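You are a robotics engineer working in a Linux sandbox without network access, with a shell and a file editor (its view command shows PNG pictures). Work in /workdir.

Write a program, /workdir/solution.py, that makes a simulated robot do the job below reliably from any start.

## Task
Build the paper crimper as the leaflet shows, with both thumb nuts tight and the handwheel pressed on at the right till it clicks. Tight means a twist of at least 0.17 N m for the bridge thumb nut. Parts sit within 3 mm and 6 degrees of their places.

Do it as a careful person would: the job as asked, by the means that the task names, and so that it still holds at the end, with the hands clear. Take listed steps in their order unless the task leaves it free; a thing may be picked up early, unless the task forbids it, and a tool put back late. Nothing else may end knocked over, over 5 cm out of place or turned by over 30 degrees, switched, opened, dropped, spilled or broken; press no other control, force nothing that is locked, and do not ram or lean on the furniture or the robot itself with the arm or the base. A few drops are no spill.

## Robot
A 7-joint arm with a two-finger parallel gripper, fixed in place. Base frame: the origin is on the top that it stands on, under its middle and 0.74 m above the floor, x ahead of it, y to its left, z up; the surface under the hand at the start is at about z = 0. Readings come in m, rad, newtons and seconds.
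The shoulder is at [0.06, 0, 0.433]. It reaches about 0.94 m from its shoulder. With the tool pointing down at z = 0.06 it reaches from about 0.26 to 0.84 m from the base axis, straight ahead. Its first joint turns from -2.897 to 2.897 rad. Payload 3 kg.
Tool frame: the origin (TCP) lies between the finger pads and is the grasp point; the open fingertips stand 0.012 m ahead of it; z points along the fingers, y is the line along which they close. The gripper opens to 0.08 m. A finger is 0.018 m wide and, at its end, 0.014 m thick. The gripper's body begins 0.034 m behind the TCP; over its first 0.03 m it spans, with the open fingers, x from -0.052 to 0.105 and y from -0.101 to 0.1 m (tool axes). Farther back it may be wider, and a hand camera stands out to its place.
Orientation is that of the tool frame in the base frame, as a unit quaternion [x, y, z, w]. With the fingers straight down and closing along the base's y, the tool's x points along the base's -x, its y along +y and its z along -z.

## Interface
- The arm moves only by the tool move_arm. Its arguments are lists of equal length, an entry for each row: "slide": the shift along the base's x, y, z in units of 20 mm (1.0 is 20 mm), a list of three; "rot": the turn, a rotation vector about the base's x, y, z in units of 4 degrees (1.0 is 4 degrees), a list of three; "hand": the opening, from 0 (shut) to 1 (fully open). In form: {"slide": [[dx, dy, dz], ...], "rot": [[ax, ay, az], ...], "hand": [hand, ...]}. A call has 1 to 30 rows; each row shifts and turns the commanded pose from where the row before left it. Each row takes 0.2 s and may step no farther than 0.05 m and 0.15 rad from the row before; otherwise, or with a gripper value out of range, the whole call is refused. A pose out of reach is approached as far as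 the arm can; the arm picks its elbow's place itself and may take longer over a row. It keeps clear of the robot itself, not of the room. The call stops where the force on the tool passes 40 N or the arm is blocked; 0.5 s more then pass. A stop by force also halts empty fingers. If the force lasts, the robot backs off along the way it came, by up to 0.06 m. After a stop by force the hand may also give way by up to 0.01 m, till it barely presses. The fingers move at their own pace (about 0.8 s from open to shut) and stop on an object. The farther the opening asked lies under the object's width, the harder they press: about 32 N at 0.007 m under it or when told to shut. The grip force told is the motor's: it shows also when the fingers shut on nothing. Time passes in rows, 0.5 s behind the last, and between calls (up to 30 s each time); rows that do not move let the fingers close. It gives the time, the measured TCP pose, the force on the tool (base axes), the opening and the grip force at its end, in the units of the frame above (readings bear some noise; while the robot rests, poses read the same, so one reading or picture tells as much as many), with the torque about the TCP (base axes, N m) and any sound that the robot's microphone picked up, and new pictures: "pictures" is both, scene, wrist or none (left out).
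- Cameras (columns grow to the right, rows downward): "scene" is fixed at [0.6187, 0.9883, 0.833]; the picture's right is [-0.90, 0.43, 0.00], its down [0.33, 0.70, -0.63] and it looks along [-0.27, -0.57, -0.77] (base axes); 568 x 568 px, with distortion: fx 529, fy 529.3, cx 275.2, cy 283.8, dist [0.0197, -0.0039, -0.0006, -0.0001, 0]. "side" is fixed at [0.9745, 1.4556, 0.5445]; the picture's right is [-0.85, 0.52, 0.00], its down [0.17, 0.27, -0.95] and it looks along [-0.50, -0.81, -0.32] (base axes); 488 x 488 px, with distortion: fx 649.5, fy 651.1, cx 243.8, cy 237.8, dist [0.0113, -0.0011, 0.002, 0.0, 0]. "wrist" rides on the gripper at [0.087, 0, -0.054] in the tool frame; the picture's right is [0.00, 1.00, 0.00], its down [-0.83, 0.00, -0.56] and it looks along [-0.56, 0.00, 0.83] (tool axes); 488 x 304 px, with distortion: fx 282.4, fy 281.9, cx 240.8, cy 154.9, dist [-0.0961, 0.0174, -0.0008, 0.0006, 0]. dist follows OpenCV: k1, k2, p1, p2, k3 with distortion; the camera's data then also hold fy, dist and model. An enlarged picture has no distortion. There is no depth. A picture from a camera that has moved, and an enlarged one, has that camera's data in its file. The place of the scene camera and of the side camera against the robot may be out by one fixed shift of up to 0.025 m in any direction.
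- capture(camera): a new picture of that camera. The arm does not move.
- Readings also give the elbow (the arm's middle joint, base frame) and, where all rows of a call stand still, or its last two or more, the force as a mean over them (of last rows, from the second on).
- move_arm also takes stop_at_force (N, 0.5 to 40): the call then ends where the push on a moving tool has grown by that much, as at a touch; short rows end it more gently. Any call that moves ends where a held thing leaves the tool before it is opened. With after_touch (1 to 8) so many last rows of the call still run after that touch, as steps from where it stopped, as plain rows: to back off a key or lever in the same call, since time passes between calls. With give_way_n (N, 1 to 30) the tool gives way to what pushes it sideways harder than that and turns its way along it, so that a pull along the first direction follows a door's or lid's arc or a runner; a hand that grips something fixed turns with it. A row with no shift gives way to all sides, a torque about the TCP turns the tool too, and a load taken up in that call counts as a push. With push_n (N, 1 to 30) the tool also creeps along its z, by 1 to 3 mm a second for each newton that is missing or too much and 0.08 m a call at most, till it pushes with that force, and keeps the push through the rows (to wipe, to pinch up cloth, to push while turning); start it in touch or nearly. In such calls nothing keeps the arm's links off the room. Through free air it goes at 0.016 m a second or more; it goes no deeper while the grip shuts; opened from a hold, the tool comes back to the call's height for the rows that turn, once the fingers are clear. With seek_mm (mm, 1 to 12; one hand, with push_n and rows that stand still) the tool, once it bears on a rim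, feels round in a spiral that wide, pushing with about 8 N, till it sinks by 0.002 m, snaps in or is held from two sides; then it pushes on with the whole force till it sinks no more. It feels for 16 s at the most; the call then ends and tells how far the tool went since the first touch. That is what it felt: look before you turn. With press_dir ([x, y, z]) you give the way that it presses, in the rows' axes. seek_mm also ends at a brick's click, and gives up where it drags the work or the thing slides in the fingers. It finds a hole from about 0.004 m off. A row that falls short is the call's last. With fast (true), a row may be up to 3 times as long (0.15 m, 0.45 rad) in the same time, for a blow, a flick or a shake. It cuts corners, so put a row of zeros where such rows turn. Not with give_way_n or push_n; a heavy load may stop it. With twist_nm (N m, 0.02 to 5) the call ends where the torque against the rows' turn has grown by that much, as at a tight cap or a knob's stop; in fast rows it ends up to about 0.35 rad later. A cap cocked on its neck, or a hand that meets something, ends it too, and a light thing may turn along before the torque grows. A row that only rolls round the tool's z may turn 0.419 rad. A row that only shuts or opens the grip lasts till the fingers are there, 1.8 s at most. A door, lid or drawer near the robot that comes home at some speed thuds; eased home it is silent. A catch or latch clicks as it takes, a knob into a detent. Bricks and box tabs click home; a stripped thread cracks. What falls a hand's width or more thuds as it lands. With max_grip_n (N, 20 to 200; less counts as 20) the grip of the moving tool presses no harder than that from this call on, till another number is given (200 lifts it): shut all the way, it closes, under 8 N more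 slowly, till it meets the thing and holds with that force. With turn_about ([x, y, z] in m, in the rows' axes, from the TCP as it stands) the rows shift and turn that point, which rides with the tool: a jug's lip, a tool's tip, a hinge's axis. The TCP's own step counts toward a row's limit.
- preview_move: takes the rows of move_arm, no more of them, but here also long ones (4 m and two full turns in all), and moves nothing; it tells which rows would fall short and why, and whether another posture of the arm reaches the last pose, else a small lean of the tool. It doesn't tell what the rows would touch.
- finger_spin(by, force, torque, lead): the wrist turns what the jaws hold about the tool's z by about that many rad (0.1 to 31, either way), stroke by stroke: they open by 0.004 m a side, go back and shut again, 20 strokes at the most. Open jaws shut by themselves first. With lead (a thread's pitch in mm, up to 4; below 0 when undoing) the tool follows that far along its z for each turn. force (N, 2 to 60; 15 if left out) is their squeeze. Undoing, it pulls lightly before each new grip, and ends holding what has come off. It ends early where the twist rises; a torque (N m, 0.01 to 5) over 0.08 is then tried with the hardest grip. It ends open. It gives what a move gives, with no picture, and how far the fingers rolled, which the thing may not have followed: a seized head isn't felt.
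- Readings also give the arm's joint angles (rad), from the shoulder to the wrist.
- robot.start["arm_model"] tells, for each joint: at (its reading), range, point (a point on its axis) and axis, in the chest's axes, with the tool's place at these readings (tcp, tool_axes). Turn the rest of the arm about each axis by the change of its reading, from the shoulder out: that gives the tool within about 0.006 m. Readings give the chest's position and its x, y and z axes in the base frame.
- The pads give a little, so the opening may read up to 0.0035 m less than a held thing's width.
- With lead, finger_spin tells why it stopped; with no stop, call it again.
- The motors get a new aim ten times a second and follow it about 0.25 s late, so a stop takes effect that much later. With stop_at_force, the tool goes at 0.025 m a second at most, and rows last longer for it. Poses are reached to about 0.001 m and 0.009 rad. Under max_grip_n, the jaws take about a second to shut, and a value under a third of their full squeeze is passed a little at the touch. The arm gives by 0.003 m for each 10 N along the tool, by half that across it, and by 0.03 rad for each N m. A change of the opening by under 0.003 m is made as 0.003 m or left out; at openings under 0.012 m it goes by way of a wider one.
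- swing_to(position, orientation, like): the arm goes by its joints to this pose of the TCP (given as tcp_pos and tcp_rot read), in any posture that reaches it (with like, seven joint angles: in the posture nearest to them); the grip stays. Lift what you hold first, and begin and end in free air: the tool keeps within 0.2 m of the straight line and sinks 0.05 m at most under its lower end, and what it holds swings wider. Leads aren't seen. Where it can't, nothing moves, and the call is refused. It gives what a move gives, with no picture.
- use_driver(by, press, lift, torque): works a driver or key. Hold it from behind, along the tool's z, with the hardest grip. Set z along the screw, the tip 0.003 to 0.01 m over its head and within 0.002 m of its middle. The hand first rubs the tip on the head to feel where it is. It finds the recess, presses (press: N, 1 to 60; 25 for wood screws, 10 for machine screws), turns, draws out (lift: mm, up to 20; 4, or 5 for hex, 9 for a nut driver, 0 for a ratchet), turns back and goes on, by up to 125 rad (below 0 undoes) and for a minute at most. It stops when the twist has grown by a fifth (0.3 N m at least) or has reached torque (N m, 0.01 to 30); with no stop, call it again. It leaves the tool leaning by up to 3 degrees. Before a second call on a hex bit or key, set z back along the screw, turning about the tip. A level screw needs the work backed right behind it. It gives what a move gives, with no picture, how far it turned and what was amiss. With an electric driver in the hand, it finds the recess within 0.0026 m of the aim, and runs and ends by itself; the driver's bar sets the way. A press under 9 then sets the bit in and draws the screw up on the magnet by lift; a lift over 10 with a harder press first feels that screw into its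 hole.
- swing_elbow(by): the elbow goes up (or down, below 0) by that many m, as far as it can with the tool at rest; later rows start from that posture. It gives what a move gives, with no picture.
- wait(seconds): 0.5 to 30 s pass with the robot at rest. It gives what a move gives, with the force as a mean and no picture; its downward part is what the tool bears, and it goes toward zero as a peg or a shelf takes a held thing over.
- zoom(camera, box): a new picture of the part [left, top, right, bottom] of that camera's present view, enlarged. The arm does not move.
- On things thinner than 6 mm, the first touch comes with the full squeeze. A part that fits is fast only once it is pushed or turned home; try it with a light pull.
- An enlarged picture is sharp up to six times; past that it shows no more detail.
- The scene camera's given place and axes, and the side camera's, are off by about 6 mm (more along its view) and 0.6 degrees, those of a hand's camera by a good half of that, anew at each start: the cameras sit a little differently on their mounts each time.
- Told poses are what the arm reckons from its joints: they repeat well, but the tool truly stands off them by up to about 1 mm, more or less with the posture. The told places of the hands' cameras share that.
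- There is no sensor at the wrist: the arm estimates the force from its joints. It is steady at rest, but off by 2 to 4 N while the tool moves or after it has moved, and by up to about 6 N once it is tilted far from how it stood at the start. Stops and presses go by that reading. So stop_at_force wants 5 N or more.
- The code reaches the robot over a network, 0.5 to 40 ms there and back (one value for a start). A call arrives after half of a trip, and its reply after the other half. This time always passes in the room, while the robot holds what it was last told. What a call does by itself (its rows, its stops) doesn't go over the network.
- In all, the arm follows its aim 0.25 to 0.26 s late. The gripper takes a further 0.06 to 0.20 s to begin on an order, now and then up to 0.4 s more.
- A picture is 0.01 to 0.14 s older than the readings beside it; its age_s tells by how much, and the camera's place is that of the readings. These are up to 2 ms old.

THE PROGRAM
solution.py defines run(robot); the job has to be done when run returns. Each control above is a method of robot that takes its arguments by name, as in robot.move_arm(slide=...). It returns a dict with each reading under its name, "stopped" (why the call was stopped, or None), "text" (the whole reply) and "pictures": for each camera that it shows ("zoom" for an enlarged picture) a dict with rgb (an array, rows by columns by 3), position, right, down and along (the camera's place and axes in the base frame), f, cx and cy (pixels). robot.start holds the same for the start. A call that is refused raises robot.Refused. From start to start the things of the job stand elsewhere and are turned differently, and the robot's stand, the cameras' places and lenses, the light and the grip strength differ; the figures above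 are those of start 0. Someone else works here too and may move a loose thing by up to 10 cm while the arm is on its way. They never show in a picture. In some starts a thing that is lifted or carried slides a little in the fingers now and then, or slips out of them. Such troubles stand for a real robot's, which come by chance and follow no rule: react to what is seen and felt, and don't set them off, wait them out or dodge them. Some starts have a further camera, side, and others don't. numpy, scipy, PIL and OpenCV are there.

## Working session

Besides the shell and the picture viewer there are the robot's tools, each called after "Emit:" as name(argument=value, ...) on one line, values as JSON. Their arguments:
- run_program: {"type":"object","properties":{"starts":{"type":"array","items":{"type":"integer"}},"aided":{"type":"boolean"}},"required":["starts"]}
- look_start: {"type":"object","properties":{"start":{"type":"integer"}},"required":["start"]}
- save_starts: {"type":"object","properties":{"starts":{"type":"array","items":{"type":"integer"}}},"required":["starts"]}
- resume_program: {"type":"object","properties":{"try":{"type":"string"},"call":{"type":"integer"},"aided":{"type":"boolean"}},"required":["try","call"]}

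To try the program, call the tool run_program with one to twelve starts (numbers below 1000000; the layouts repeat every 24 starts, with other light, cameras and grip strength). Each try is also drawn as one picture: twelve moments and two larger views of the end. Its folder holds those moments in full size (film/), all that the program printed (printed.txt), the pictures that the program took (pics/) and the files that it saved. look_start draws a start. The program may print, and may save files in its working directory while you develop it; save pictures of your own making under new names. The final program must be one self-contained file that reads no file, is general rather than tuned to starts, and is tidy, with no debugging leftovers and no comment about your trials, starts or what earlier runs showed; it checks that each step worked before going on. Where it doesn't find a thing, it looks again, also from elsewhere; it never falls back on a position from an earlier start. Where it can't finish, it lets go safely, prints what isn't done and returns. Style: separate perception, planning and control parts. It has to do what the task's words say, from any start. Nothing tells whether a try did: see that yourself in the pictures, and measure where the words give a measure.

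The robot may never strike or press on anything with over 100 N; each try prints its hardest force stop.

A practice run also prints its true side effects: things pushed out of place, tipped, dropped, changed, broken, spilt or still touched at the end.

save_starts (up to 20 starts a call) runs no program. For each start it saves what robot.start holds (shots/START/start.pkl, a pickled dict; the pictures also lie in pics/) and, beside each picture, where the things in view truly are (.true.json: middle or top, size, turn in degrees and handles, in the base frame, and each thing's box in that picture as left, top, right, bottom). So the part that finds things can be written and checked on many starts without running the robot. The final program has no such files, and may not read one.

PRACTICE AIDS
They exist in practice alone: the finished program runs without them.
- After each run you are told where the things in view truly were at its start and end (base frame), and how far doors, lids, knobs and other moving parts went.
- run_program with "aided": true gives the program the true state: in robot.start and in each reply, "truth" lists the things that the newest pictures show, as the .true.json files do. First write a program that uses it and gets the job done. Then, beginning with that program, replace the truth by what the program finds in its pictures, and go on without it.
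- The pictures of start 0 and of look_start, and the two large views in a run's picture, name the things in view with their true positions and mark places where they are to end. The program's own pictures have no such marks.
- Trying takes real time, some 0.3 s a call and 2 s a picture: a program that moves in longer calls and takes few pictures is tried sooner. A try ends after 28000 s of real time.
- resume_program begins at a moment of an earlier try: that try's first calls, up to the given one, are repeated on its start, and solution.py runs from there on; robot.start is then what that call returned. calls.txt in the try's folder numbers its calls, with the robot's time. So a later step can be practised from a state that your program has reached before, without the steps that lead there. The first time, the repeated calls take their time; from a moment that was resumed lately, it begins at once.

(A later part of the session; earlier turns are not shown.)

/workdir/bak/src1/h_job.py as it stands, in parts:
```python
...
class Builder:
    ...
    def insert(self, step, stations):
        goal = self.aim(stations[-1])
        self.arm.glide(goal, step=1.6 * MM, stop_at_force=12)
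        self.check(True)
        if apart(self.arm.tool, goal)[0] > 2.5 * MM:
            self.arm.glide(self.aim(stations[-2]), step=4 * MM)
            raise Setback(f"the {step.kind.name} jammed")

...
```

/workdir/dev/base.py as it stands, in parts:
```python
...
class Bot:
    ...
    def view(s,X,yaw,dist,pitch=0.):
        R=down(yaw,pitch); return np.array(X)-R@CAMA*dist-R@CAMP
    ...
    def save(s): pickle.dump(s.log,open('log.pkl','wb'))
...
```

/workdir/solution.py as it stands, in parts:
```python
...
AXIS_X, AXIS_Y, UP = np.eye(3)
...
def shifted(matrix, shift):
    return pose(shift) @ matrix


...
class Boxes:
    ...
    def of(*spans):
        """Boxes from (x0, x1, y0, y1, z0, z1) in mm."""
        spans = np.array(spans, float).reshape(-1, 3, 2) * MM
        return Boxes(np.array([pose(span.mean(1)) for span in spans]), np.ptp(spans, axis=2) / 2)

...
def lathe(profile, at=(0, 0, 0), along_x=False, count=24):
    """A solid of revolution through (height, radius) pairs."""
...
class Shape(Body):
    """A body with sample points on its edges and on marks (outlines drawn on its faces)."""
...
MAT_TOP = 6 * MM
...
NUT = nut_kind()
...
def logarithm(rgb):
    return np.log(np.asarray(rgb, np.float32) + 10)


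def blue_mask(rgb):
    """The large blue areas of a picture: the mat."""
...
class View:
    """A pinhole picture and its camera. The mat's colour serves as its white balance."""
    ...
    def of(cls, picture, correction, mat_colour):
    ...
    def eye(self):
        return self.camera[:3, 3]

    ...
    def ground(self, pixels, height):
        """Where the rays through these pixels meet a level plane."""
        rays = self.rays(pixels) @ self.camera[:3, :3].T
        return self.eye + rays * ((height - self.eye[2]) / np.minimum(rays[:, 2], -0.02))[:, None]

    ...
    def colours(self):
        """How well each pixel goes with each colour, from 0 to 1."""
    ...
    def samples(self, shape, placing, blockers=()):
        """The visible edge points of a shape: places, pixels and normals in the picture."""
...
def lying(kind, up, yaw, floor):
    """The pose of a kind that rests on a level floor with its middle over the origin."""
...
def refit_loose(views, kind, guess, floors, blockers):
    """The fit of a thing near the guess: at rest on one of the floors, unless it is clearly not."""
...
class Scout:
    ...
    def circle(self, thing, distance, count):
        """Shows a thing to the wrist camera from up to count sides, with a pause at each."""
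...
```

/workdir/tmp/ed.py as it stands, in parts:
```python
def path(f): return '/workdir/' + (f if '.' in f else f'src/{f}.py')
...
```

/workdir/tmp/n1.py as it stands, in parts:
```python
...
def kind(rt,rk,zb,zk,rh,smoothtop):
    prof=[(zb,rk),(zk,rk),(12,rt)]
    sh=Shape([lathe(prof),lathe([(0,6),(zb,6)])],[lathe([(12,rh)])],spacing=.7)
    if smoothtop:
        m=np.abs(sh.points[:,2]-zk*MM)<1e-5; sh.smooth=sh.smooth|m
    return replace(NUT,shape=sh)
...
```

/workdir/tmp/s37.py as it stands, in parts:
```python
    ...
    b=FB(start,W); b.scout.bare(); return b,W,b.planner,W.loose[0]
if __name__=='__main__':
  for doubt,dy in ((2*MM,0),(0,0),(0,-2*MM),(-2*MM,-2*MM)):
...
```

View /workdir/tmp/m.png

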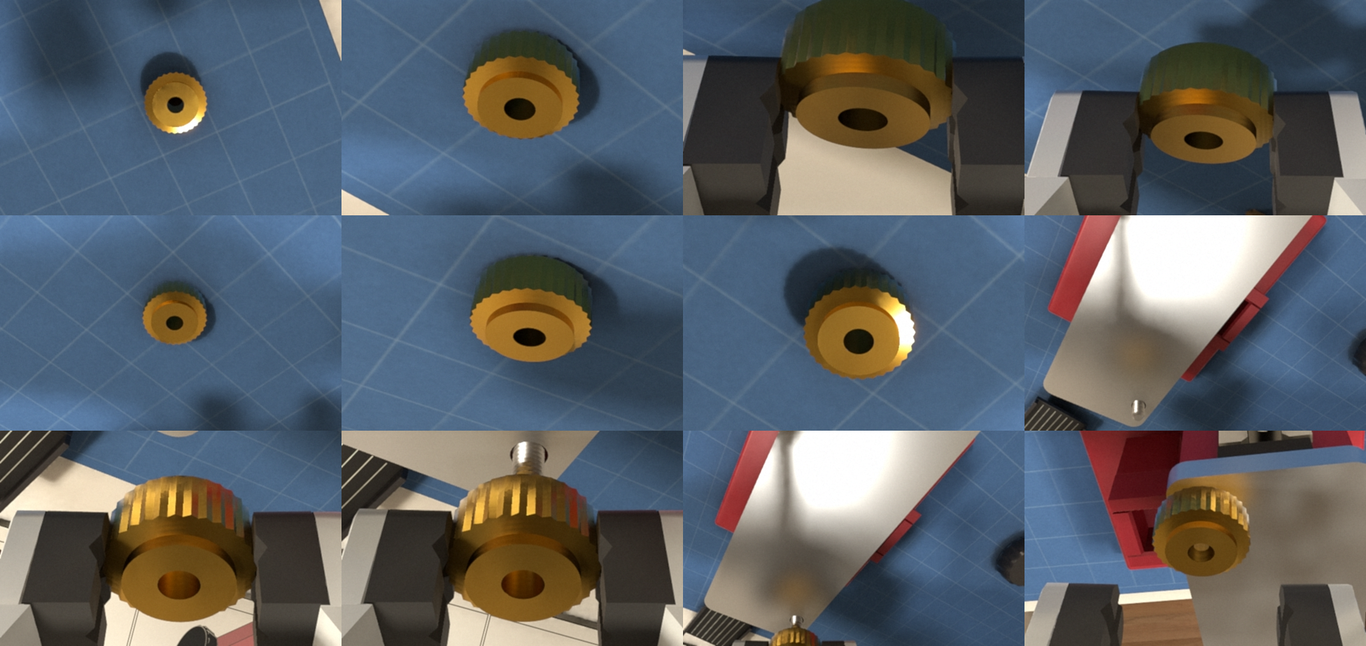

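```bash
cd /workdir; cat src/c_vision.py; cat src/d_search.py
```

```text
# ================================================================================================
# Perception: pictures, and models fitted to their edges
# ================================================================================================

SURE = 0.5                # the quality from which a close fit is believed


def logarithm(rgb):
    return np.log(np.asarray(rgb, np.float32) + 10)


def blue_mask(rgb):
    """The large blue areas of a picture: the mat."""
    logs = cv2.blur(logarithm(rgb), (3, 3))
    mask = ((logs[..., 2] - logs[..., 0] > 0.3) & (logs[..., 1] - logs[..., 0] > 0.1))
    mask = cv2.morphologyEx(mask.astype(np.uint8), cv2.MORPH_OPEN, np.ones((5, 5), np.uint8))
    _, labels, stats, _ = cv2.connectedComponentsWithStats(mask)
    areas = stats[1:, cv2.CC_STAT_AREA]
    return np.isin(labels, 1 + np.flatnonzero(areas > max(0.15 * areas.max(initial=0), 1500)))


class View:
    """A pinhole picture and its camera. The mat's colour serves as its white balance."""

    def __init__(self, rgb, camera, focal, centre, mat_colour):
        self.rgb, self.camera, self.mat_colour = rgb, camera, mat_colour
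        self.focal, self.centre = focal, np.asarray(centre, float)
        self.size = np.array(rgb.shape[1::-1])

    @classmethod
    def of(cls, picture, correction, mat_colour):
        rgb, focal, cx, cy = picture["rgb"], picture["f"], picture["cx"], picture["cy"]
        if picture.get("dist") is not None:
            lens = np.array([[focal, 0, cx], [0, picture.get("fy", focal), cy], [0, 0, 1]])
            ideal = np.array([[focal, 0, cx], [0, focal, cy], [0, 0, 1]])
            maps = cv2.initUndistortRectifyMap(lens, np.array(picture["dist"], float), None, ideal,
                                               rgb.shape[1::-1], cv2.CV_32FC1)
            rgb = cv2.remap(rgb, *maps, cv2.INTER_CUBIC, borderMode=cv2.BORDER_REPLICATE)
        return cls(rgb, camera_pose(picture) @ correction, focal, (cx, cy), mat_colour)

    @property
    def eye(self):
        return self.camera[:3, 3]

    @cached_property
    def tone(self):
        return cv2.GaussianBlur(16 * np.sqrt(self.rgb.astype(np.float32) + 12), (0, 0), 0.9)

    @cached_property
    def grain(self):
        steps = np.linalg.norm(self.tone[::3, 2:] - self.tone[::3, :-2], axis=2)
        return float(np.clip(np.median(steps), 1.3, 3.5))

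    def project(self, points):
        """Pixels and depths."""
        local = (points - self.eye) @ self.camera[:3, :3]
        depths = np.maximum(local[..., 2:], 1e-3)
        return self.centre + self.focal * local[..., :2] / depths, depths[..., 0]

    def rays(self, pixels):
        """The points at unit depth that these pixels show, in the camera's frame."""
        return np.column_stack([(pixels - self.centre) / self.focal, np.ones(len(pixels))])

    def ground(self, pixels, height):
        """Where the rays through these pixels meet a level plane."""
        rays = self.rays(pixels) @ self.camera[:3, :3].T
        return self.eye + rays * ((height - self.eye[2]) / np.minimum(rays[:, 2], -0.02))[:, None]

    def shows(self, pixels, border=4):
        return ((pixels >= border) & (pixels <= self.size - 1 - border)).all(-1)

    def pixel_size(self, point):
        return float(self.project(point)[1]) / self.focal

    def shrunk(self, factor):
        if factor > 0.85:
            return self
        rgb = cv2.resize(self.rgb, None, fx=factor, fy=factor, interpolation=cv2.INTER_AREA)
        return View(rgb, self.camera, self.focal * factor, (self.centre + 0.5) * factor - 0.5,
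                    self.mat_colour)

    def cropped(self, points, margin):
        """The part of the picture that shows these points and a margin (in m) around them."""
        pixels, depths = self.project(points)
        margin = margin * self.focal / max(depths.min(), 0.05)
        left, top = np.clip(pixels.min(0) - margin, 0, self.size - 16).astype(int)
        right, bottom = np.maximum(pixels.max(0) + margin, (left + 16, top + 16)).astype(int)
        return View(self.rgb[top:bottom, left:right], self.camera, self.focal,
                    self.centre - (left, top), self.mat_colour)

    def sharpened(self, details):
        """This view, enlarged, with enlarged pictures of the same camera pasted in."""
        focal = np.median([detail.focal for detail in details])
        size = np.rint(self.size * focal / self.focal).astype(int)
        centre = (self.centre + 0.5) * focal / self.focal - 0.5
        canvas = np.zeros((size[1], size[0], 3), np.uint8)
        for view in (self, *details):
            scale = focal / view.focal
            warp = np.column_stack([scale * np.eye(2), centre - scale * view.centre])
            cv2.warpAffine(view.rgb, warp, tuple(map(int, size)), canvas, cv2.INTER_CUBIC,
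                           cv2.BORDER_TRANSPARENT)
        return View(canvas, self.camera, focal, centre, self.mat_colour)

    def read(self, image, pixels):
        """An image's values at these pixels; zero outside the picture."""
        column, row = np.moveaxis(np.clip(np.rint(pixels), 0, self.size - 1).astype(int), -1, 0)
        return image[row, column] * self.shows(pixels, 0)

    @cached_property
    def colours(self):
        """How well each pixel goes with each colour, from 0 to 1."""
        red, green, blue = cv2.split(cv2.blur(logarithm(self.rgb), (3, 3)) - self.mat_colour)
        light = (red + green + blue) / 3
        redness, yellowness = red - green - 0.3, green - blue - 0.33
        warmth = redness + yellowness
        plain = ramp(warmth, -0.5, -0.3) * ramp(warmth, 0.4, 0.22)
        return {"red": ramp(redness, 0.3, 0.5) * ramp(redness - yellowness, 0.1, 0.3),
                "pink": ramp(redness - yellowness, 0.1, 0.25) * ramp(warmth, 0, 0.15),
                "gold": ramp(yellowness, 0.2, 0.4) * ramp(redness - yellowness, 0.2, 0),
                "blue": ramp(warmth, -0.3, -0.45),
                "black": plain * ramp(light, 0.25, -0.2),
                "bright": plain * ramp(light, -0.7, -0.25)}

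    @cached_property
    def edge_maps(self):
        """For each of eight directions, how strong an edge of that direction lies near a pixel."""
        across = cv2.Sobel(self.tone, cv2.CV_32F, 1, 0, scale=0.25)
        down = cv2.Sobel(self.tone, cv2.CV_32F, 0, 1, scale=0.25)
        xx, yy, xy = (across ** 2).sum(2), (down ** 2).sum(2), (across * down).sum(2)
        strength = np.maximum(np.hypot(xx - yy, 2 * xy) ** 0.5 - self.grain, 0)
        strength /= strength + 6 + self.grain
        direction = np.arctan2(2 * xy, xx - yy) / 2
        return np.array([cv2.GaussianBlur(strength * np.cos(direction - k * np.pi / 8) ** 8,
                                          (0, 0), 0.8) for k in range(8)])

    def outline(self, body, placing):
        """The mask of the pixels that a body covers."""
        mask = np.zeros(self.rgb.shape[:2], np.uint8)
        for hull in body.hulls:
            pixels = np.clip(self.project(carry(placing, hull.points))[0], -1e4, 1e4)
            corners = cv2.convexHull(np.rint(pixels * 16).astype(np.int32))
            cv2.fillConvexPoly(mask, corners, 1, shift=4)
        return mask

    def samples(self, shape, placing, blockers=()):
        """The visible edge points of a shape: places, pixels and normals in the picture."""
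        index = shape.visible(carry(inverse(placing), self.eye))
        points = carry(placing, shape.points[index])
        free = unhidden(points, self.eye, blockers)
        points, tangents = points[free], shape.tangents[index[free]] @ placing[:3, :3].T
        pixels = self.project(points)[0]
        along = unit(self.project(points + 1e-4 * tangents)[0] - pixels)
        return points, pixels, along[:, ::-1] * (1, -1)


def unhidden(points, eye, blockers):
    """Which points no blocker (a body and its pose) hides from the eye."""
    free = np.ones(len(points), bool)
    for body, placing in blockers:
        back = inverse(placing)
        local, origin = carry(back, points), carry(back, eye)
        misses = np.linalg.norm(np.cross(unit(local - origin), body.middle - origin), axis=1)
        index = np.flatnonzero(free & (misses < body.radius))
        if len(index):
            free[index] = ~body.hides(local[index], origin)
    return free


def camera_pose(picture):
    return from_axes(picture["position"], picture["right"], picture["down"], picture["along"])


def edge_offsets(view, pixels, normals, reach):
    """How far along its normal each sample has an edge in the picture, and how clear that is."""
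    steps = np.arange(-reach - 2, reach + 3.0)
    along = normals[:, ::-1] * (-1, 1)
    spots = (pixels[:, None, None] + steps[:, None, None] * normals[:, None, None]
             + spread(3, 1.5)[:, None] * along[:, None, None])
    spots = spots.astype(np.float32).reshape(len(pixels), -1, 2)
    tones = cv2.remap(view.tone, spots, None, cv2.INTER_LINEAR, borderMode=cv2.BORDER_REPLICATE)
    tones = tones.reshape(len(pixels), len(steps), -1, 3).mean(2)
    slopes = np.linalg.norm(tones[:, 2:] - tones[:, :-2], axis=2)
    before, peak, after = slopes[:, :-2], slopes[:, 1:-1], slopes[:, 2:]
    offsets = steps[2:-2] + 0.5 * (before - after) / np.minimum(before - 2 * peak + after, -1e-6)
    is_edge = (peak >= before) & (peak > after) & (peak > 1.8 * view.grain)
    offsets = np.where(is_edge, offsets, 0)
    merit = is_edge * np.sqrt(peak) * np.exp(-0.5 * (offsets / (0.6 * reach)) ** 2)
    best = np.arange(len(pixels)), merit.argmax(1)
    return offsets[best], is_edge[best] * np.minimum(1, peak[best] / (6 * view.grain))


def stiffness(millimetres, degrees, axes=np.eye(4)):
    """The weight matrix of a pose that is known this well along and about the given axes."""
    deviations = np.concatenate([np.multiply(millimetres, MM), np.radians(degrees)])
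    rotation = np.kron(np.eye(2), axes[:3, :3])
    return rotation @ np.diag(deviations ** -2.0) @ rotation.T


@dataclass
class Fit:
    pose: np.ndarray
    weight: np.ndarray     # what the pictures say about the pose, as a weight matrix
    support: float         # the share of the model's edges that the pictures confirm
    weakest: float         # the same for the edges of the direction that is confirmed least
    colour: float          # the share of its outline that has the right colour
    spill: float           # the same for a band around the outline
    seen: float            # the share of its edges that is neither hidden nor out of the picture
    explained: float       # how much of the pictures' edges it accounts for

    @property
    def quality(self):
        contrast = max(self.colour - self.spill, 0) ** 2
        return (self.support + 0.4 * contrast * (1 - self.support)) * min(1.0, 0.2 + self.colour)

    @property
    def convincing(self):
        """Whether it shows a whole thing, rather than a stripe or a corner of something else."""
        return self.quality > SURE and self.seen > 0.5 and self.weakest > 0.45 * self.support


def best_of(kind, fits):
    """Of rival fits of one thing, the one that is borne out best and also explains the most."""
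    most = max(found.explained for found in fits) + 1e-9
    return max(fits, key=lambda found: found.quality * (found.explained / most) ** 0.5
               + 0.06 * (kind.tilt(found.pose) < 25))


def evidence(view, kind, placing, blockers, slack):
    """The weight matrix and the pull that a picture's edges put on a model's pose."""
    points, pixels, normals = view.samples(kind.shape, placing, blockers)
    inside = view.shows(pixels)
    if inside.sum() < 10:
        return np.zeros((6, 6)), np.zeros(6)
    points, pixels, normals = points[inside], pixels[inside], normals[inside]
    pixel = view.pixel_size(points.mean(0))
    reach = int(np.clip(np.ceil(slack / pixel), 2, 24))
    offsets, clarity = edge_offsets(view, pixels, normals, reach)
    rates = np.column_stack([normals * view.focal, -((pixels - view.centre) * normals).sum(1)])
    rates = (rates / view.project(points)[1][:, None]) @ view.camera[:3, :3].T
    # Blur makes a thing look a little bigger or smaller than it is: a seventh unknown.
    outward = pixels - pixels.mean(0)
    swelling = (outward * normals).sum(1) / np.linalg.norm(outward, axis=1).mean()
    rates = np.column_stack([rates, np.cross(points - placing[:3, 3], rates), swelling])
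    blur = np.hypot(0.3, 0.1 * MM / pixel) + 0.25 * (reach - 2)
    trust = clarity / (1 + (offsets / (0.3 * reach)) ** 2) * 40 / max(len(points), 200) / blur ** 2
    weight, pull = rates.T @ (rates * trust[:, None]), rates.T @ (trust * offsets)
    shared = weight[:6, 6] / (weight[6, 6] + blur ** -2)
    return weight[:6, :6] - np.outer(shared, weight[6, :6]), pull[:6] - shared * pull[6]


def fit(views, kind, guess, prior, blockers=(), expected=None, slack=2.5 * MM):
    """Moves a model onto the edges in the pictures, from a guess that is off by up to slack."""
    expected = guess if expected is None else expected
    placing = guess
    for share in (1, 0.8, 0.6, 0.45, 0.3, 0.2, 0.1, 0, 0, 0):
        weight, pull = map(sum, zip(*[evidence(view, kind, placing, blockers, share * slack)
                                      for view in views]))
        pull = pull - prior @ difference(expected, placing)
        placing = nudged(placing, np.linalg.solve(weight + prior, pull))
    return judge(views, kind, placing, blockers, weight)


def edge_agreement(view, pixels, normals, pixel):
    """Support, weakest and explained (see Fit) for a model's edge samples in one picture."""
    near = max(0.8, 0.3 * MM / pixel)
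    offsets, clarity = edge_offsets(view, pixels, normals, int(near) + 2)
    support = np.sqrt(clarity) * ramp(np.abs(offsets), 1.5 * near, 0.75 * near)
    weakest = eigvalsh(normals.T * support @ normals, normals.T @ normals + 1e-6 * np.eye(2))[0]
    edges = pixels + offsets[:, None] * normals
    cells = np.unique(np.floor(edges * pixel / (2 * MM)), axis=0, return_inverse=True)[1].ravel()
    explained = np.zeros(len(cells))
    np.maximum.at(explained, cells, support)
    return support.mean(), weakest, explained.sum()


def colour_agreement(view, kind, placing, blockers, pixel):
    """Colour and spill (see Fit) for a model in one picture."""
    outline = view.outline(kind.shape, placing)
    band = np.ones((2 * int(1 + MM / pixel) + 1,) * 2, np.uint8)
    ring = cv2.dilate(outline, band, iterations=2) > cv2.dilate(outline, band)
    depth = pixel * view.focal - kind.shape.radius / 2
    for mask in (cv2.erode(outline, band), ring):
        area = np.argwhere(mask)[::5, ::-1]
        points = carry(view.camera, view.rays(area) * depth)
        area = area[unhidden(points, view.eye, blockers)]
        yield view.read(view.colours[kind.colour], area).sum() / max(len(area), 1)


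def judge(views, kind, placing, blockers=(), weight=None):
    """How well the pictures agree with a model at a pose."""
    results = []
    for view in views:
        view = view.cropped(carry(placing, kind.shape.corners), 12 * MM)
< truncated lines 294-386 >
... places else []
        elif len(group) < 4 and all(kind.mismatch(placing, other)[1] > 28 for other in group):
            group.append(placing)
    return groups


def promising(view, kind, spots, known):
    """The spots that have the kind's colour, with edges of crossing directions around them."""
    size = max(int(kind.shape.radius / view.pixel_size(spots.mean(0))), 3)
    pixels = view.project(spots)[0]
    tint = view.read(cv2.blur(view.colours[kind.colour] * ~known, (size, size)), pixels)
    busy = np.array([view.read(cv2.blur(edges * ~known, (2 * size, 2 * size)), pixels)
                     for edges in view.edge_maps])
    crossing = np.minimum(busy, np.maximum(np.roll(busy, 3, 0), np.roll(busy, 4, 0))).max(0)
    merit = ramp(tint, 0.12, 0.45) * crossing
    best = np.argsort(-merit)[:7000]
    return spots[best[merit[best] > 0.001]]


def search(view, kind, spots, blockers=(), places=1, floor=MAT_TOP, rests=None):
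    """Fits of a kind that lies with its middle near one of the spots, the best first."""
    step = search_step(kind)
    placings = ways_to_lie(kind, rests or kind.rests, floor)
    height = carry(placings[0], kind.shape.middle)[2]
    spots = np.column_stack([spots, np.full(len(spots), height)])
    spots = spots[view.shows(view.project(spots)[0], 0)]
    if not len(spots):
        return []
    view = view.cropped(spots, kind.shape.radius + 0.02)
    coarse = view.shrunk(2.2 * view.pixel_size(spots.mean(0)) / step)
    known = np.zeros(coarse.rgb.shape[:2], bool)
    for body, placing in blockers if floor == MAT_TOP else ():
        known |= cv2.dilate(coarse.outline(body, placing), None) > 0
    spots = promising(coarse, kind, spots, known)
    cell = 0.3 * np.linalg.norm(view.eye - spots.mean(0)) if len(spots) else 1
    cells = np.floor((spots - spots.min(0, initial=9)) / cell) @ (1, 1000, 0)
    candidates = []
    for number in np.unique(cells):
        group = spots[cells == number] * (1, 1, 0)
        centre = group.mean(0)
        here = [shifted(placing, centre) for placing in placings]
        scores = sweep(coarse, kind, here, group - centre, known=known)
        best_spots = np.argsort(-scores.max(0))[:150]
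        pairs = [*zip(scores.argmax(0)[best_spots], best_spots), *enumerate(scores.argmax(1))]
        candidates += [(scores[row, column], shifted(placings[row], group[column]))
                       for row, column in pairs]
    prior = stiffness((15, 15, 4), (5, 5, 20))
    groups = [[fit([view], kind, guess, prior, blockers, slack=1.5 * step) for guess in group]
              for group in best_guesses(kind, candidates, places)]
    fits = [max(group, key=lambda found: found.quality + 0.1 * (kind.tilt(found.pose) < 25))
            for group in groups]
    return sorted(fits, key=lambda found: -found.quality)


def refit(views, kind, placings, shifts, prior, blockers):
    """The best fit that starts from the first placing, or from another placing and a shift."""
    middle = carry(placings[0], kind.shape.middle)
    step = max(search_step(kind) / 2, 1.2 * MM)
    views = [view.cropped(carry(placings[0], kind.shape.corners), 0.03) for view in views]
    coarse = [view.shrunk(2.2 * view.pixel_size(middle) / step) for view in views]
    scores = sum(sweep(view, kind, placings, shifts, blockers) for view in coarse)
    guesses = [placings[0]]
    for row, column in zip(*np.unravel_index(np.argsort(-scores, axis=None)[:200], scores.shape)):
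        guess = shifted(placings[row], shifts[column])
        if len(guesses) < 6 and not any(kind.matches(guess, other) for other in guesses):
            guesses.append(guess)
    fits = [fit(views, kind, guess, prior, blockers, slack=1.5 * step) for guess in guesses]
    return max(fits, key=lambda found: found.quality + 0.02 * (found is fits[0]))


def about_middle(kind, placing, turn):
    middle = carry(placing, kind.shape.middle)
    return pose(middle, turn) @ pose(-middle) @ placing


def refit_loose(views, kind, guess, floors, blockers):
    """The fit of a thing near the guess: at rest on one of the floors, unless it is clearly not."""
    angle = min(12, 0.25 / kind.shape.radius)
    turns = [(0, 0, 0)] + [np.radians(angle) * count * axis
                           for axis in np.eye(3) for count in (1, -1, 2.3, -2.3)]
    placings = [about_middle(kind, guess, turn) for turn in turns]
    steps = spread(6 * MM, 1.5 * MM)
    free = refit(views, kind, placings, grid(steps, steps, steps),
                 stiffness((9, 9, 4), (6, 6, 15)), blockers)
    level = straightened(kind, free.pose, 15)
    ray = carry(level, kind.shape.middle) - views[-1].eye
    rises = kind.foot(level) - np.array(floors)
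    resting = [fit(views, kind, shifted(level, -rise * ray / min(ray[2], -0.05)),
                   stiffness((3, 3, 0.2), (0.2, 0.2, 5)), blockers) for rise in rises]
    sunk = kind.foot(free.pose) < min(floors) - 3 * MM
    return max(resting if sunk else [*resting, free],
               key=lambda found: found.quality - 0.07 * (found is free))


def reversals(views, kind, found, floors, blockers):
    """The fit of a thing turned end for end, if it is of a kind that looks much the same so."""
    if kind not in (DRIVE_ROLLER, WHEEL):
        return []
    waist = at_mm(*kind.waist)
    guess = found.pose @ waist @ HALF_TURN @ inverse(waist)
    return [refit_loose(views, kind, guess, floors, blockers)]


def refit_perched(view, kind, guess, blockers):
    """The fit of a thing that lies on something else: nearer than it seemed, and perhaps askew."""
    level = straightened(kind, guess, 45)
    middle = carry(level, kind.shape.middle)
    ray = (view.eye - middle) / max(view.eye[2] - middle[2], 0.12)
    turns = grid(spread(30, 15), spread(30, 15), spread(8, 8))
    if kind.spindle is not None:
        turns = turns[turns @ kind.spindle == 0]
    turns = np.radians(turns) @ level[:3, :3].T
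    step = search_step(kind)
    steps = spread(0.4 * kind.shape.radius + step, step / 1.5)
    shifts = grid(steps, steps, [0]) @ view.camera[:3, :3].T
    coarse = view.shrunk(2.2 * view.pixel_size(middle) / step)
    fits = []
    for rise in np.arange(0, 0.11 - middle[2], 0.012):
        placings = [shifted(about_middle(kind, level, turn), rise * ray) for turn in turns]
        scores = sweep(coarse, kind, placings, shifts)
        for row in np.argsort(-scores.max(1))[:2]:
            start = shifted(placings[row], shifts[scores[row].argmax()])
            fits.append(fit([view], kind, start, stiffness((9, 9, 9), (9, 9, 9)), blockers,
                            slack=1.5 * step))
    return best_of(kind, fits)


def identify(view, kind, guess, floors, blockers):
    """The fit of a thing that lies near the guess, whichever way up and whichever way round."""
    spots, guesses = spots_around(carry(guess, kind.shape.middle), 0.022, kind), [guess]
    for up in kind.rests:
        guesses += [found.pose for found in search(view, kind, spots, blockers, rests=[up])
                    if not any(kind.matches(found.pose, other) for other in guesses)]
    fits = [refit_loose([view], kind, placing, floors, blockers) for placing in guesses]
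    found = best_of(kind, fits)
    if found.quality > 0.25 and found.quality * found.seen < 0.72:
        perched = refit_perched(view, kind, found.pose, blockers)
        if perched.quality * perched.seen > max(found.quality * found.seen + 0.12, 0.58):
            found = perched
    return best_of(kind, [found, *reversals([view], kind, found, floors, blockers)])


def refit_held(view, kind, tool, in_hand, blockers):
    """The fit of a held thing, which may have sagged between the pads, or been pushed along them.

    One picture tells little of depth, so a shift other than downward needs strong evidence."""
    placings = [tool @ turned(AXIS_Y, pitch) @ in_hand for pitch in sorted(spread(28, 4), key=abs)]
    steps = spread(14 * MM, MM)
    closing = tool[:3, 1]
    level = unit(np.cross(UP, closing))
    axes = from_axes(tool[:3, 3], level, closing, np.cross(level, closing))
    still = fit([view], kind, placings[0],
                stiffness((0.15, 0.6, 0.3), (0.5, 0.5, 0.5), axes), blockers)
    sagged = refit([view], kind, placings, np.outer(steps, axes[:3, 2]),
                   stiffness((0.15, 0.6, 3), (0.7, 3, 0.7), axes), blockers)
    pushed = refit([view], kind, placings, grid(steps, [0], steps) @ axes[:3, :3].T,
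                   stiffness((2, 0.6, 2), (0.7, 3, 0.7), axes), blockers)
    rivals = [(still, 0), (sagged, 0.06), (pushed, 0.2)]
    return max(rivals, key=lambda rival: rival[0].quality - rival[1])[0]


def refit_frame(view, kind, guess, prior, blockers, slack):
    first = fit([view], kind, guess, prior, blockers, slack=slack)
    return fit([view], kind, first.pose, prior, blockers, guess, 1.2 * MM)


def catch_frame(view, guess, blockers):
    """The fit of the bare frame in the picture of a camera that isn't calibrated yet."""
    placings = [guess @ turned(UP, yaw) for yaw in (0, -3, 3)]
    steps = spread(0.02, 2 * MM)
    shifts = grid(steps, steps, [0]) @ view.camera[:3, :3].T
    rough = refit([view], FRAME, placings, shifts, stiffness((8, 8, 8), (0.7, 0.7, 2)), blockers)
    return refit_frame(view, FRAME, rough.pose, stiffness((8, 8, 8), (2, 2, 2)), blockers, 2.5 * MM)


def refit_seated(view, step, frame, blockers):
    """The fit of a part that is in its seat, or on the last stretch of its way there."""
    way = frame[:3, :3] @ step.way[-1] * MM
    shifts = np.linspace(0 * way, way, int(np.linalg.norm(way) / MM))
    seat, prior = frame @ step.seat, stiffness((1, 1, 2), (2, 2, 2), frame)
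    short = refit([view], step.kind, [seat], shifts, prior, blockers)
    home = fit([view], step.kind, seat, stiffness((0.5, 0.5, 0.3), (1, 1, 1), frame), blockers)
    return short if short.quality > home.quality + 0.12 else home


def calibrate(sightings, things, camera_prior, wobble):
    """A camera's correction and the things' poses that explain best what it has seen.

    sightings are (view, number of the thing, fit), things are (pose, prior), and wobble is how
    much, in m and rad, the camera's told pose errs from one picture to the next."""
    weight = block_diag(camera_prior, *[prior for _, prior in things])
    pull, unsteadiness = np.zeros(len(weight)), np.diag(np.repeat(wobble, 3) ** 2)
    for view, number, found in sightings:
        axes, arm = view.camera[:3, :3], found.pose[:3, 3] - view.eye
        lever = np.block([[axes, np.cross(axes.T, arm).T], [np.zeros((3, 3)), axes]])
        doubt = inverse(found.weight + np.eye(6)) + lever @ unsteadiness @ lever.T
        rates = np.zeros((6, len(weight)))
        rates[:, :6] = -lever
        rates[:, 6 * number + 6:6 * number + 12] = np.eye(6)
        weight += rates.T @ inverse(doubt) @ rates
        pull += rates.T @ inverse(doubt) @ difference(things[number][0], found.pose)
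    correction, *changes = np.linalg.solve(weight, pull).reshape(-1, 6)
    poses = [nudged(placing, change) for (placing, _), change in zip(things, changes)]
    return pose(correction[:3], correction[3:]), poses


def calibrate_on_frame(shots, frame):
    """The wrist camera's correction and the frame's pose, from views and their blockers."""
    fits = [catch_frame(view, frame, blockers) for view, blockers in shots]
    for again in (True, False):
        enough = max(0.5, 0.85 * max(found.support for found in fits))
        sightings = [(view, 0, found) for (view, _), found in zip(shots, fits)
                     if found.support > enough]
        if len(sightings) < 3:
            raise Setback("the frame isn't seen from enough sides")
        correction, (placing,) = calibrate(
            sightings, [(frame, stiffness((20, 20, 1), (0.2, 0.2, 5)))],
            stiffness((3, 3, 3), (0.5, 0.5, 0.5)), (0.3 * MM, 1e-3))
        for number, (view, blockers) in enumerate(shots * again):
            expected = view.camera @ inverse(view.camera @ correction) @ placing
            found = refit_frame(view, FRAME, expected, stiffness((4, 4, 4), (1, 1, 1)),
                                blockers, 2 * MM)
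            fits[number] = max(fits[number], found, key=lambda found: found.support)
    return correction, placing


def spots_around(place, radius, kind):
    steps = spread(radius, search_step(kind))
    offsets = grid(steps, steps)
    return place[:2] + offsets[np.linalg.norm(offsets, axis=1) <= radius]


def spots_on(mat, margin, step):
    """Places on the mat and within a margin around it."""
    local = grid(spread(MAT_HALF[0] + margin, step), spread(MAT_HALF[1] + margin, step), [0])
    return carry(mat, local)[:, :2]


def find_mat(view):
    pixels = np.argwhere(blue_mask(view.rgb))[:, ::-1]
    if len(pixels) < 3000:
        return None
    centre, sides, angle = cv2.minAreaRect(view.ground(pixels, MAT_TOP)[:, :2].astype(np.float32))
    guess = pose((*centre, 0)) @ turned(UP, angle + 90 * (sides[1] > sides[0]))
    return fit([view], MAT, guess, stiffness((50, 50, 0.02), (0.01, 0.01, 5)), slack=0.04).pose


def find_leaflet(view, mat):
    """The leaflet's pose beside one of the mat's long sides, or None."""
    pink = cv2.GaussianBlur(view.colours["pink"], (0, 0), 0.005 / view.pixel_size(mat[:3, 3]))
    around = np.array([(0, 0), (0, 0.05), (-0.05, 0.015), (0.05, 0.015)])
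    spots = LEAFLET_PATCHES[:, None] + around
    spots = carry(LEAFLET_FACE, np.concatenate([spots, np.zeros((*spots.shape[:2], 1))], axis=2))
    shifts = grid(spread(0.3, 0.007), 0.33 + spread(0.17, 0.007), [0])
    best = (2.5, None)
    for side, yaw in itertools.product((mat, mat @ HALF_TURN), spread(36, 3)):
        points = carry(side, carry(turned(UP, yaw), spots) + shifts[:, None, None])
        values = view.read(pink, view.project(points)[0])
        scores = (values[..., 0] - values[..., 1:].mean(2)).sum(1)
        if scores.max() > best[0]:
            best = scores.max(), side @ pose(shifts[scores.argmax()]) @ turned(UP, yaw)
    return best[1]


def refit_leaflet(view, guess):
    """The pose near a guess that puts the leaflet's lines on lines in the picture, or None."""
    grooves = cv2.morphologyEx(logarithm(view.rgb).mean(2), cv2.MORPH_BLACKHAT, np.ones((5, 5)))
    grooves = cv2.GaussianBlur(ramp(grooves, 0.03, 0.1), (0, 0), 0.7)
    for step, turn in ((3 * MM, 1), (0.7 * MM, 0.2)):
        shifts, options = grid(spread(9 * step, step), spread(9 * step, step), [0]), []
        for placing in (guess @ turned(UP, yaw) for yaw in spread(6 * turn, turn)):
            pixels = view.project(carry(placing @ LEAFLET_FACE, LEAFLET_LINES) + shifts[:, None])[0]
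            shown = np.maximum(view.shows(pixels, 0).sum(1), 0.3 * len(LEAFLET_LINES))
            scores = view.read(grooves, pixels).sum(1) / shown
            options.append((scores.max(), shifted(placing, shifts[scores.argmax()])))
        score, guess = max(options, key=lambda option: option[0])
    return guess if score > 0.45 else None
```

```bash
cd /workdir; cat runs/082_start66/pics/598_zoom.json; echo; sed -n 280,307p src/c_vision.py; sed -n 1,62p src/d_search.py; cat src/e_world.py | head -120
```

```text
{"position": [0.6487, 0.1354, 0.1967], "right": [-0.2615, -0.9653, -0.0021], "down": [-0.7996, 0.2153, 0.5605], "along": [-0.5406, 0.1483, -0.8281], "f": 885.0, "cx": 299.0, "cy": -176.9, "age_s": 0.022}
    ring = cv2.dilate(outline, band, iterations=2) > cv2.dilate(outline, band)
    depth = pixel * view.focal - kind.shape.radius / 2
    for mask in (cv2.erode(outline, band), ring):
        area = np.argwhere(mask)[::5, ::-1]
        points = carry(view.camera, view.rays(area) * depth)
        area = area[unhidden(points, view.eye, blockers)]
        yield view.read(view.colours[kind.colour], area).sum() / max(len(area), 1)


def judge(views, kind, placing, blockers=(), weight=None):
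    """How well the pictures agree with a model at a pose."""
    results = []
    for view in views:
        view = view.cropped(carry(placing, kind.shape.corners), 12 * MM)
        _, pixels, normals = view.samples(kind.shape, placing, blockers)
        inside = view.shows(pixels)
        if inside.sum() >= 10:
            pixel = view.pixel_size(carry(placing, kind.shape.middle))
            *support, explained = edge_agreement(view, pixels[inside], normals[inside], pixel)
            colours = colour_agreement(view, kind, placing, blockers, pixel)
            total = len(kind.shape.visible(carry(inverse(placing), view.eye)))
            results.append((*support, *colours, inside.sum() / total, explained))
    if not results:
        return Fit(placing, weight, *np.zeros(6))
    *shares, seen, explained = np.transpose(results)
    return Fit(placing, weight, *np.average(shares, 1, seen), seen.max(), explained.sum())


# ================================================================================================
# Perception: searching pictures for things
# ================================================================================================

def sweep(view, kind, placings, shifts, blockers=(), known=None):
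    """Scores each placing at each shift by the edges and the colour that it would meet."""
    maps, colour = view.edge_maps, view.colours[kind.colour]
    if known is not None:
        maps, colour = np.where(known, 0.15, maps), np.where(known, 0.4, colour)
    maps = np.pad(maps, ((0, 0), (1, 1), (1, 1)), constant_values=0.1)
    scores = np.zeros((len(placings), len(shifts)))
    for row, placing in enumerate(placings):
        points, _, normals = view.samples(kind.shape, placing, blockers)
        if len(points) < 20:
            continue
        chosen = np.linspace(0, len(points) - 1, min(len(points), 110)).astype(int)
        channels = np.rint(np.arctan2(*normals[chosen].T[::-1]) * 8 / np.pi).astype(int) % 8
        pixels = view.project(points[chosen] + shifts[:, None])[0]
        pixels = np.clip(np.rint(pixels) + 1, 0, view.size + 1).astype(int)
        members = np.eye(8)[channels]
        counts = members.sum(0)
        means = maps[channels, pixels[..., 1], pixels[..., 0]] @ members / np.maximum(counts, 1)
        edges = np.exp(np.log(means + 0.05) @ (counts ** 0.7) / (counts ** 0.7).sum())
        filling = carry(placing, kind.shape.filling)
        filling = filling[unhidden(filling, view.eye, blockers)]
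        tint = view.read(colour, view.project(filling + shifts[:, None])[0])
        scores[row] = edges * (0.2 + tint.sum(1) / max(len(filling), 1))
    return scores


def search_step(kind):
    return float(np.clip(kind.shape.radius / 9, 1.8 * MM, 4.5 * MM))


def lying(kind, up, yaw, floor):
    """The pose of a kind that rests on a level floor with its middle over the origin."""
    tipping = pose(turn=(np.pi, 0, 0)) if up[2] < -0.99 else pose(
        turn=unit(np.cross(up, UP)) * np.arccos(np.clip(up[2], -1, 1)))
    placing = turned(UP, yaw) @ tipping
    middle = carry(placing, kind.shape.middle)
    return shifted(placing, (-middle[0], -middle[1], floor + kind.depth(up)))


def ways_to_lie(kind, rests, floor):
    placings = []
    for up in rests:
        span = 180 if any(np.allclose(twin[:3, :3] @ up, up) for twin in kind.twins) else 360
        count = np.radians(span) * kind.shape.radius / (1.6 * search_step(kind))
        if kind.spindle is not None and abs(kind.spindle @ up) > 0.9:
            count = 1
        level = floor + (kind.stand / 2 if up is kind.rests[0] else 0)
        placings += [lying(kind, up, yaw, level)
                     for yaw in np.linspace(0, span, int(np.ceil(count)), endpoint=False)]
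    return placings


def straightened(kind, placing, degrees=2.5):
    """The same pose without the spin that a round thing doesn't show, and level if nearly so."""
    if kind.spindle is not None:
        across = np.cross(UP, placing[:3, :3] @ kind.spindle)
        if np.linalg.norm(across) > 0.07:
            across = placing[:3, :3].T @ across * (1 if kind.spindle[0] else -1)
# ================================================================================================
# Perception: the cameras, and what is known of the bench
# ================================================================================================

LEAFLET_DOUBT = 4 * MM    # how far the leaflet may be off once it has been measured


class Eyes:
    """The cameras, with what has been learnt of their mounts and colours."""

    def __init__(self, robot, tool):
        self.robot = robot
        self.lenses = robot.start["pictures"]
        self.corrections = {name: np.eye(4) for name in self.lenses}
        self.mat_colours = {}
        self.told_mount = inverse(tool) @ camera_pose(self.lenses["wrist"])

    @property
    def mount(self):
        """The wrist camera in the tool frame."""
        return self.told_mount @ self.corrections["wrist"]

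    def whole(self, name):
        picture = self.robot.capture(camera=name)["pictures"][name]
        if name not in self.mat_colours:
            mask = blue_mask(picture["rgb"])
            if mask.sum() < 3000:
                raise Setback(f"the {name} camera doesn't see the mat")
            self.mat_colours[name] = np.median(logarithm(picture["rgb"])[mask], axis=0)
        return View.of(picture, self.corrections[name], self.mat_colours[name])

    def enlarged(self, name, corner, far_corner):
        size = np.array(self.lenses[name]["rgb"].shape[1::-1])
        half = np.clip((far_corner - corner) / 2, size / 12, size / 2)
        middle = np.clip((corner + far_corner) / 2, half, size - half)
        box = [int(value) for value in (*(middle - half), *(middle + half))]
        picture = self.robot.zoom(camera=name, box=box)["pictures"]["zoom"]
        return View.of(picture, self.corrections[name], self.mat_colours[name])

    def close_up(self, tool, points, margin):
        """The wrist camera's picture of these points and a margin (in m) around them."""
        lens = self.lenses["wrist"]
        whole = View(lens["rgb"], tool @ self.mount, lens["f"], (lens["cx"], lens["cy"]), None)
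        pixels, depths = whole.project(points)
        margins = margin * whole.focal / np.maximum(depths, 0.05)[:, None]
        corners = [(pixels - margins).min(0), (pixels + margins).max(0)]
        return self.enlarged("wrist", *np.clip(corners, 0, whole.size))

    def mosaic(self, name, whole, points):
        """A fixed camera's picture, sharpened by enlarged tiles wherever it shows the points."""
        side = 0.4 * whole.size[0]
        pixels = whole.project(points)[0]
        pixels = pixels[whole.shows(pixels, 0)]
        tiles = []
        while len(pixels) > 0.01 * len(points) and len(tiles) < 8:
            starts = np.linspace(0, whole.size[0] - side, 13)
            corners = grid(starts, starts)
            inside = (np.abs(pixels - corners[:, None] - side / 2) < side / 2 - 3).all(2)
            best = (inside @ (1 / np.maximum(inside.sum(0), 1))).argmax()
            tiles.append(self.enlarged(name, corners[best], corners[best] + side))
            pixels = pixels[~inside[best]]
        return whole.sharpened(tiles) if tiles else whole


@dataclass(eq=False)
class Thing:
    kind: Kind
    pose: np.ndarray
    quality: float = 1.0      # how sure it is that the thing is there
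    doubt: float = 0.0        # how far its place may be off

    @property
    def middle(self):
        return carry(self.pose, self.kind.shape.middle)

    @property
    def corners(self):
        return carry(self.pose, self.kind.shape.corners)

    def overlaps(self, other):
        mine, theirs = (thing.kind.boxes.placed(thing.pose) for thing in (self, other))
        return min(mine.distances(other.middle).min(), theirs.distances(self.middle).min()) < 2 * MM


class World:
    """Where the things on the bench are, as far as the cameras have shown it."""

    def __init__(self):
        self.mat = self.leaflet = self.frame = None
        self.done = 0                 # how many of the steps are done
        self.loose = []
        self.ruled_out = []           # what a close look showed not to be there
        self.strikes = []             # things that the jaws didn't get, once for each time
        self.stray = None             # the place from which a part has gone, till it is looked for
        self.bare = np.zeros((0, 3))  # places on the mat, with the radius that is free around them

    def things(self, apart_from=None):
        return [thing for thing in (self.frame, self.leaflet, *self.loose)
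                if thing not in (None, apart_from)]

    def blockers(self, apart_from=None):
        """What can hide things from a camera."""
        return [(PLINTH_BODY, np.eye(4)), (RAIL_BODY, self.mat),
                *[(thing.kind.shape, thing.pose) for thing in self.things(apart_from)]]

    def obstacles(self, apart_from=None):
        """What the hand has to keep clear of, beside the mat and the table."""
        boxes = PLINTH_BOXES + (STAND_BOXES + SURROUNDINGS).placed(self.mat)
        if self.leaflet is None:
            boxes += LEAFLET_STRIP.placed(self.mat)
        for thing in self.things(apart_from):
            boxes += thing.kind.boxes.grown(thing.doubt).placed(thing.pose)
        return boxes

    @contextmanager
    def without(self, things):
        """Leaves these loose things out for a while, to plan as if they were gone."""
        loose, self.loose = self.loose, [thing for thing in self.loose if thing not in things]
        try:
            yield
```

View /workdir/runs/082_start66/pics/598_zoom.png

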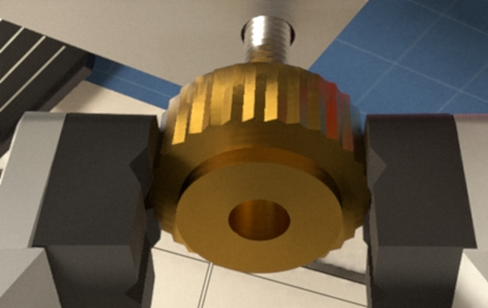

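```bash
cd /workdir; cat > dev/nutfit.py <<'E'
import sys, json; sys.path.insert(0, '/workdir')
from solution import *
from PIL import Image
def load(path):
    d = json.load(open(path[:-4] + '.json')); d['rgb'] = np.array(Image.open(path).convert('RGB'))
    return d
def mk(r, h, hole=3.2):
    solids = [lathe([(h, 11.95), (12, 11.55)]), lathe([(0, r), (h, r)])]
    return replace(NUT, shape=Shape(solids, [lathe([(z, hole)]) for z in (0, 12)], spacing=0.7))
def draw(view, kind, p, k=2):
    im = cv2.resize(view.rgb, None, fx=k, fy=k, interpolation=cv2.INTER_CUBIC)
    for u, v in view.samples(kind.shape, p)[1]: cv2.circle(im, (int((u + .5) * k), int((v + .5) * k)), 1, (0, 255, 255), -1)
    return im
if __name__ == '__main__':
    P = 'runs/082_start66/pics/'
    w = load(P + '474_wrist.png'); mc = np.median(logarithm(w['rgb'])[blue_mask(w['rgb'])], axis=0)
    ims = []
    for n in (551, 556, 574, 580, 585):
        v = View.of(load(P + f'{n}_zoom.png'), np.eye(4), mc)
        g = np.argwhere(v.colours['gold'] > 0.8)[:, ::-1]; c = v.ground(np.median(g, 0)[None], 0.015)[0]
        res = []
        for r in (7, 8, 8.4, 8.7, 9, 9.3):
            for h in (2, 2.4, 3, 3.5):
                k = mk(r, h)
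                f = refit_loose([v], k, shifted(lying(k, -UP, 0, MAT_TOP), c * (1, 1, 0)), [MAT_TOP], [])
                res.append((round(f.support, 3), r, h, round(f.explained), f.pose))
        res.sort(key=lambda x: -x[0]); print(n, [x[:4] for x in res[:6]], 'old', [x[:4] for x in res if x[1:3] == (7, 2.4)])
        up = refit_loose([v], NUT, shifted(lying(NUT, UP, 0, MAT_TOP), c * (1, 1, 0)), [MAT_TOP], []); print('   upright', round(up.support, 3), round(up.explained), round(up.quality, 2))
        ims.append(draw(v, mk(*res[0][1:3]), res[0][4]))
    Image.fromarray(np.vstack([np.hstack(ims[1:3]), np.hstack(ims[3:5])])).save('tmp/m.png')
E
python dev/nutfit.py
```

```text
551 [(np.float64(0.901), 8.7, 3.5, 86), (np.float64(0.895), 8.4, 3.5, 87), (np.float64(0.895), 8.7, 3, 86), (np.float64(0.884), 8.7, 2.4, 89), (np.float64(0.875), 8.4, 3, 85), (np.float64(0.87), 8.7, 2, 90)] old [(np.float64(0.649), 7, 2.4, 62)]
   upright 0.899 51 0.93
556 [(np.float64(0.849), 8.7, 2.4, 86), (np.float64(0.834), 8.7, 3, 87), (np.float64(0.822), 9, 3, 88), (np.float64(0.803), 8.4, 2.4, 88), (np.float64(0.8), 8.4, 3, 88), (np.float64(0.779), 9, 2.4, 79)] old [(np.float64(0.667), 7, 2.4, 76)]
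   upright 0.703 55 0.78
574 [(np.float64(0.825), 8.7, 2.4, 91), (np.float64(0.808), 8.7, 3, 83), (np.float64(0.788), 8.7, 2, 83), (np.float64(0.754), 8.7, 3.5, 86), (np.float64(0.749), 9, 2.4, 82), (np.float64(0.744), 8.4, 3, 85)] old [(np.float64(0.617), 7, 2.4, 66)]
   upright 0.682 53 0.78
580 [(np.float64(0.875), 8.7, 2.4, 86), (np.float64(0.858), 8.7, 3, 86), (np.float64(0.832), 8.4, 2.4, 83), (np.float64(0.83), 9, 3, 84), (np.float64(0.796), 9, 2, 74), (np.float64(0.791), 9.3, 2, 74)] old [(np.float64(0.635), 7, 2.4, 71)]
   upright 0.673 48 0.77
585 [(np.float64(0.914), 8.7, 2.4, 99), (np.float64(0.843), 8.7, 3, 97), (np.float64(0.83), 8.4, 3, 89), (np.float64(0.823), 8.7, 2, 98), (np.float64(0.819), 8.4, 2.4, 94), (np.float64(0.815), 9, 2.4, 94)] old [(np.float64(0.676), 7, 2.4, 79)]
   upright 0.715 59 0.79
```

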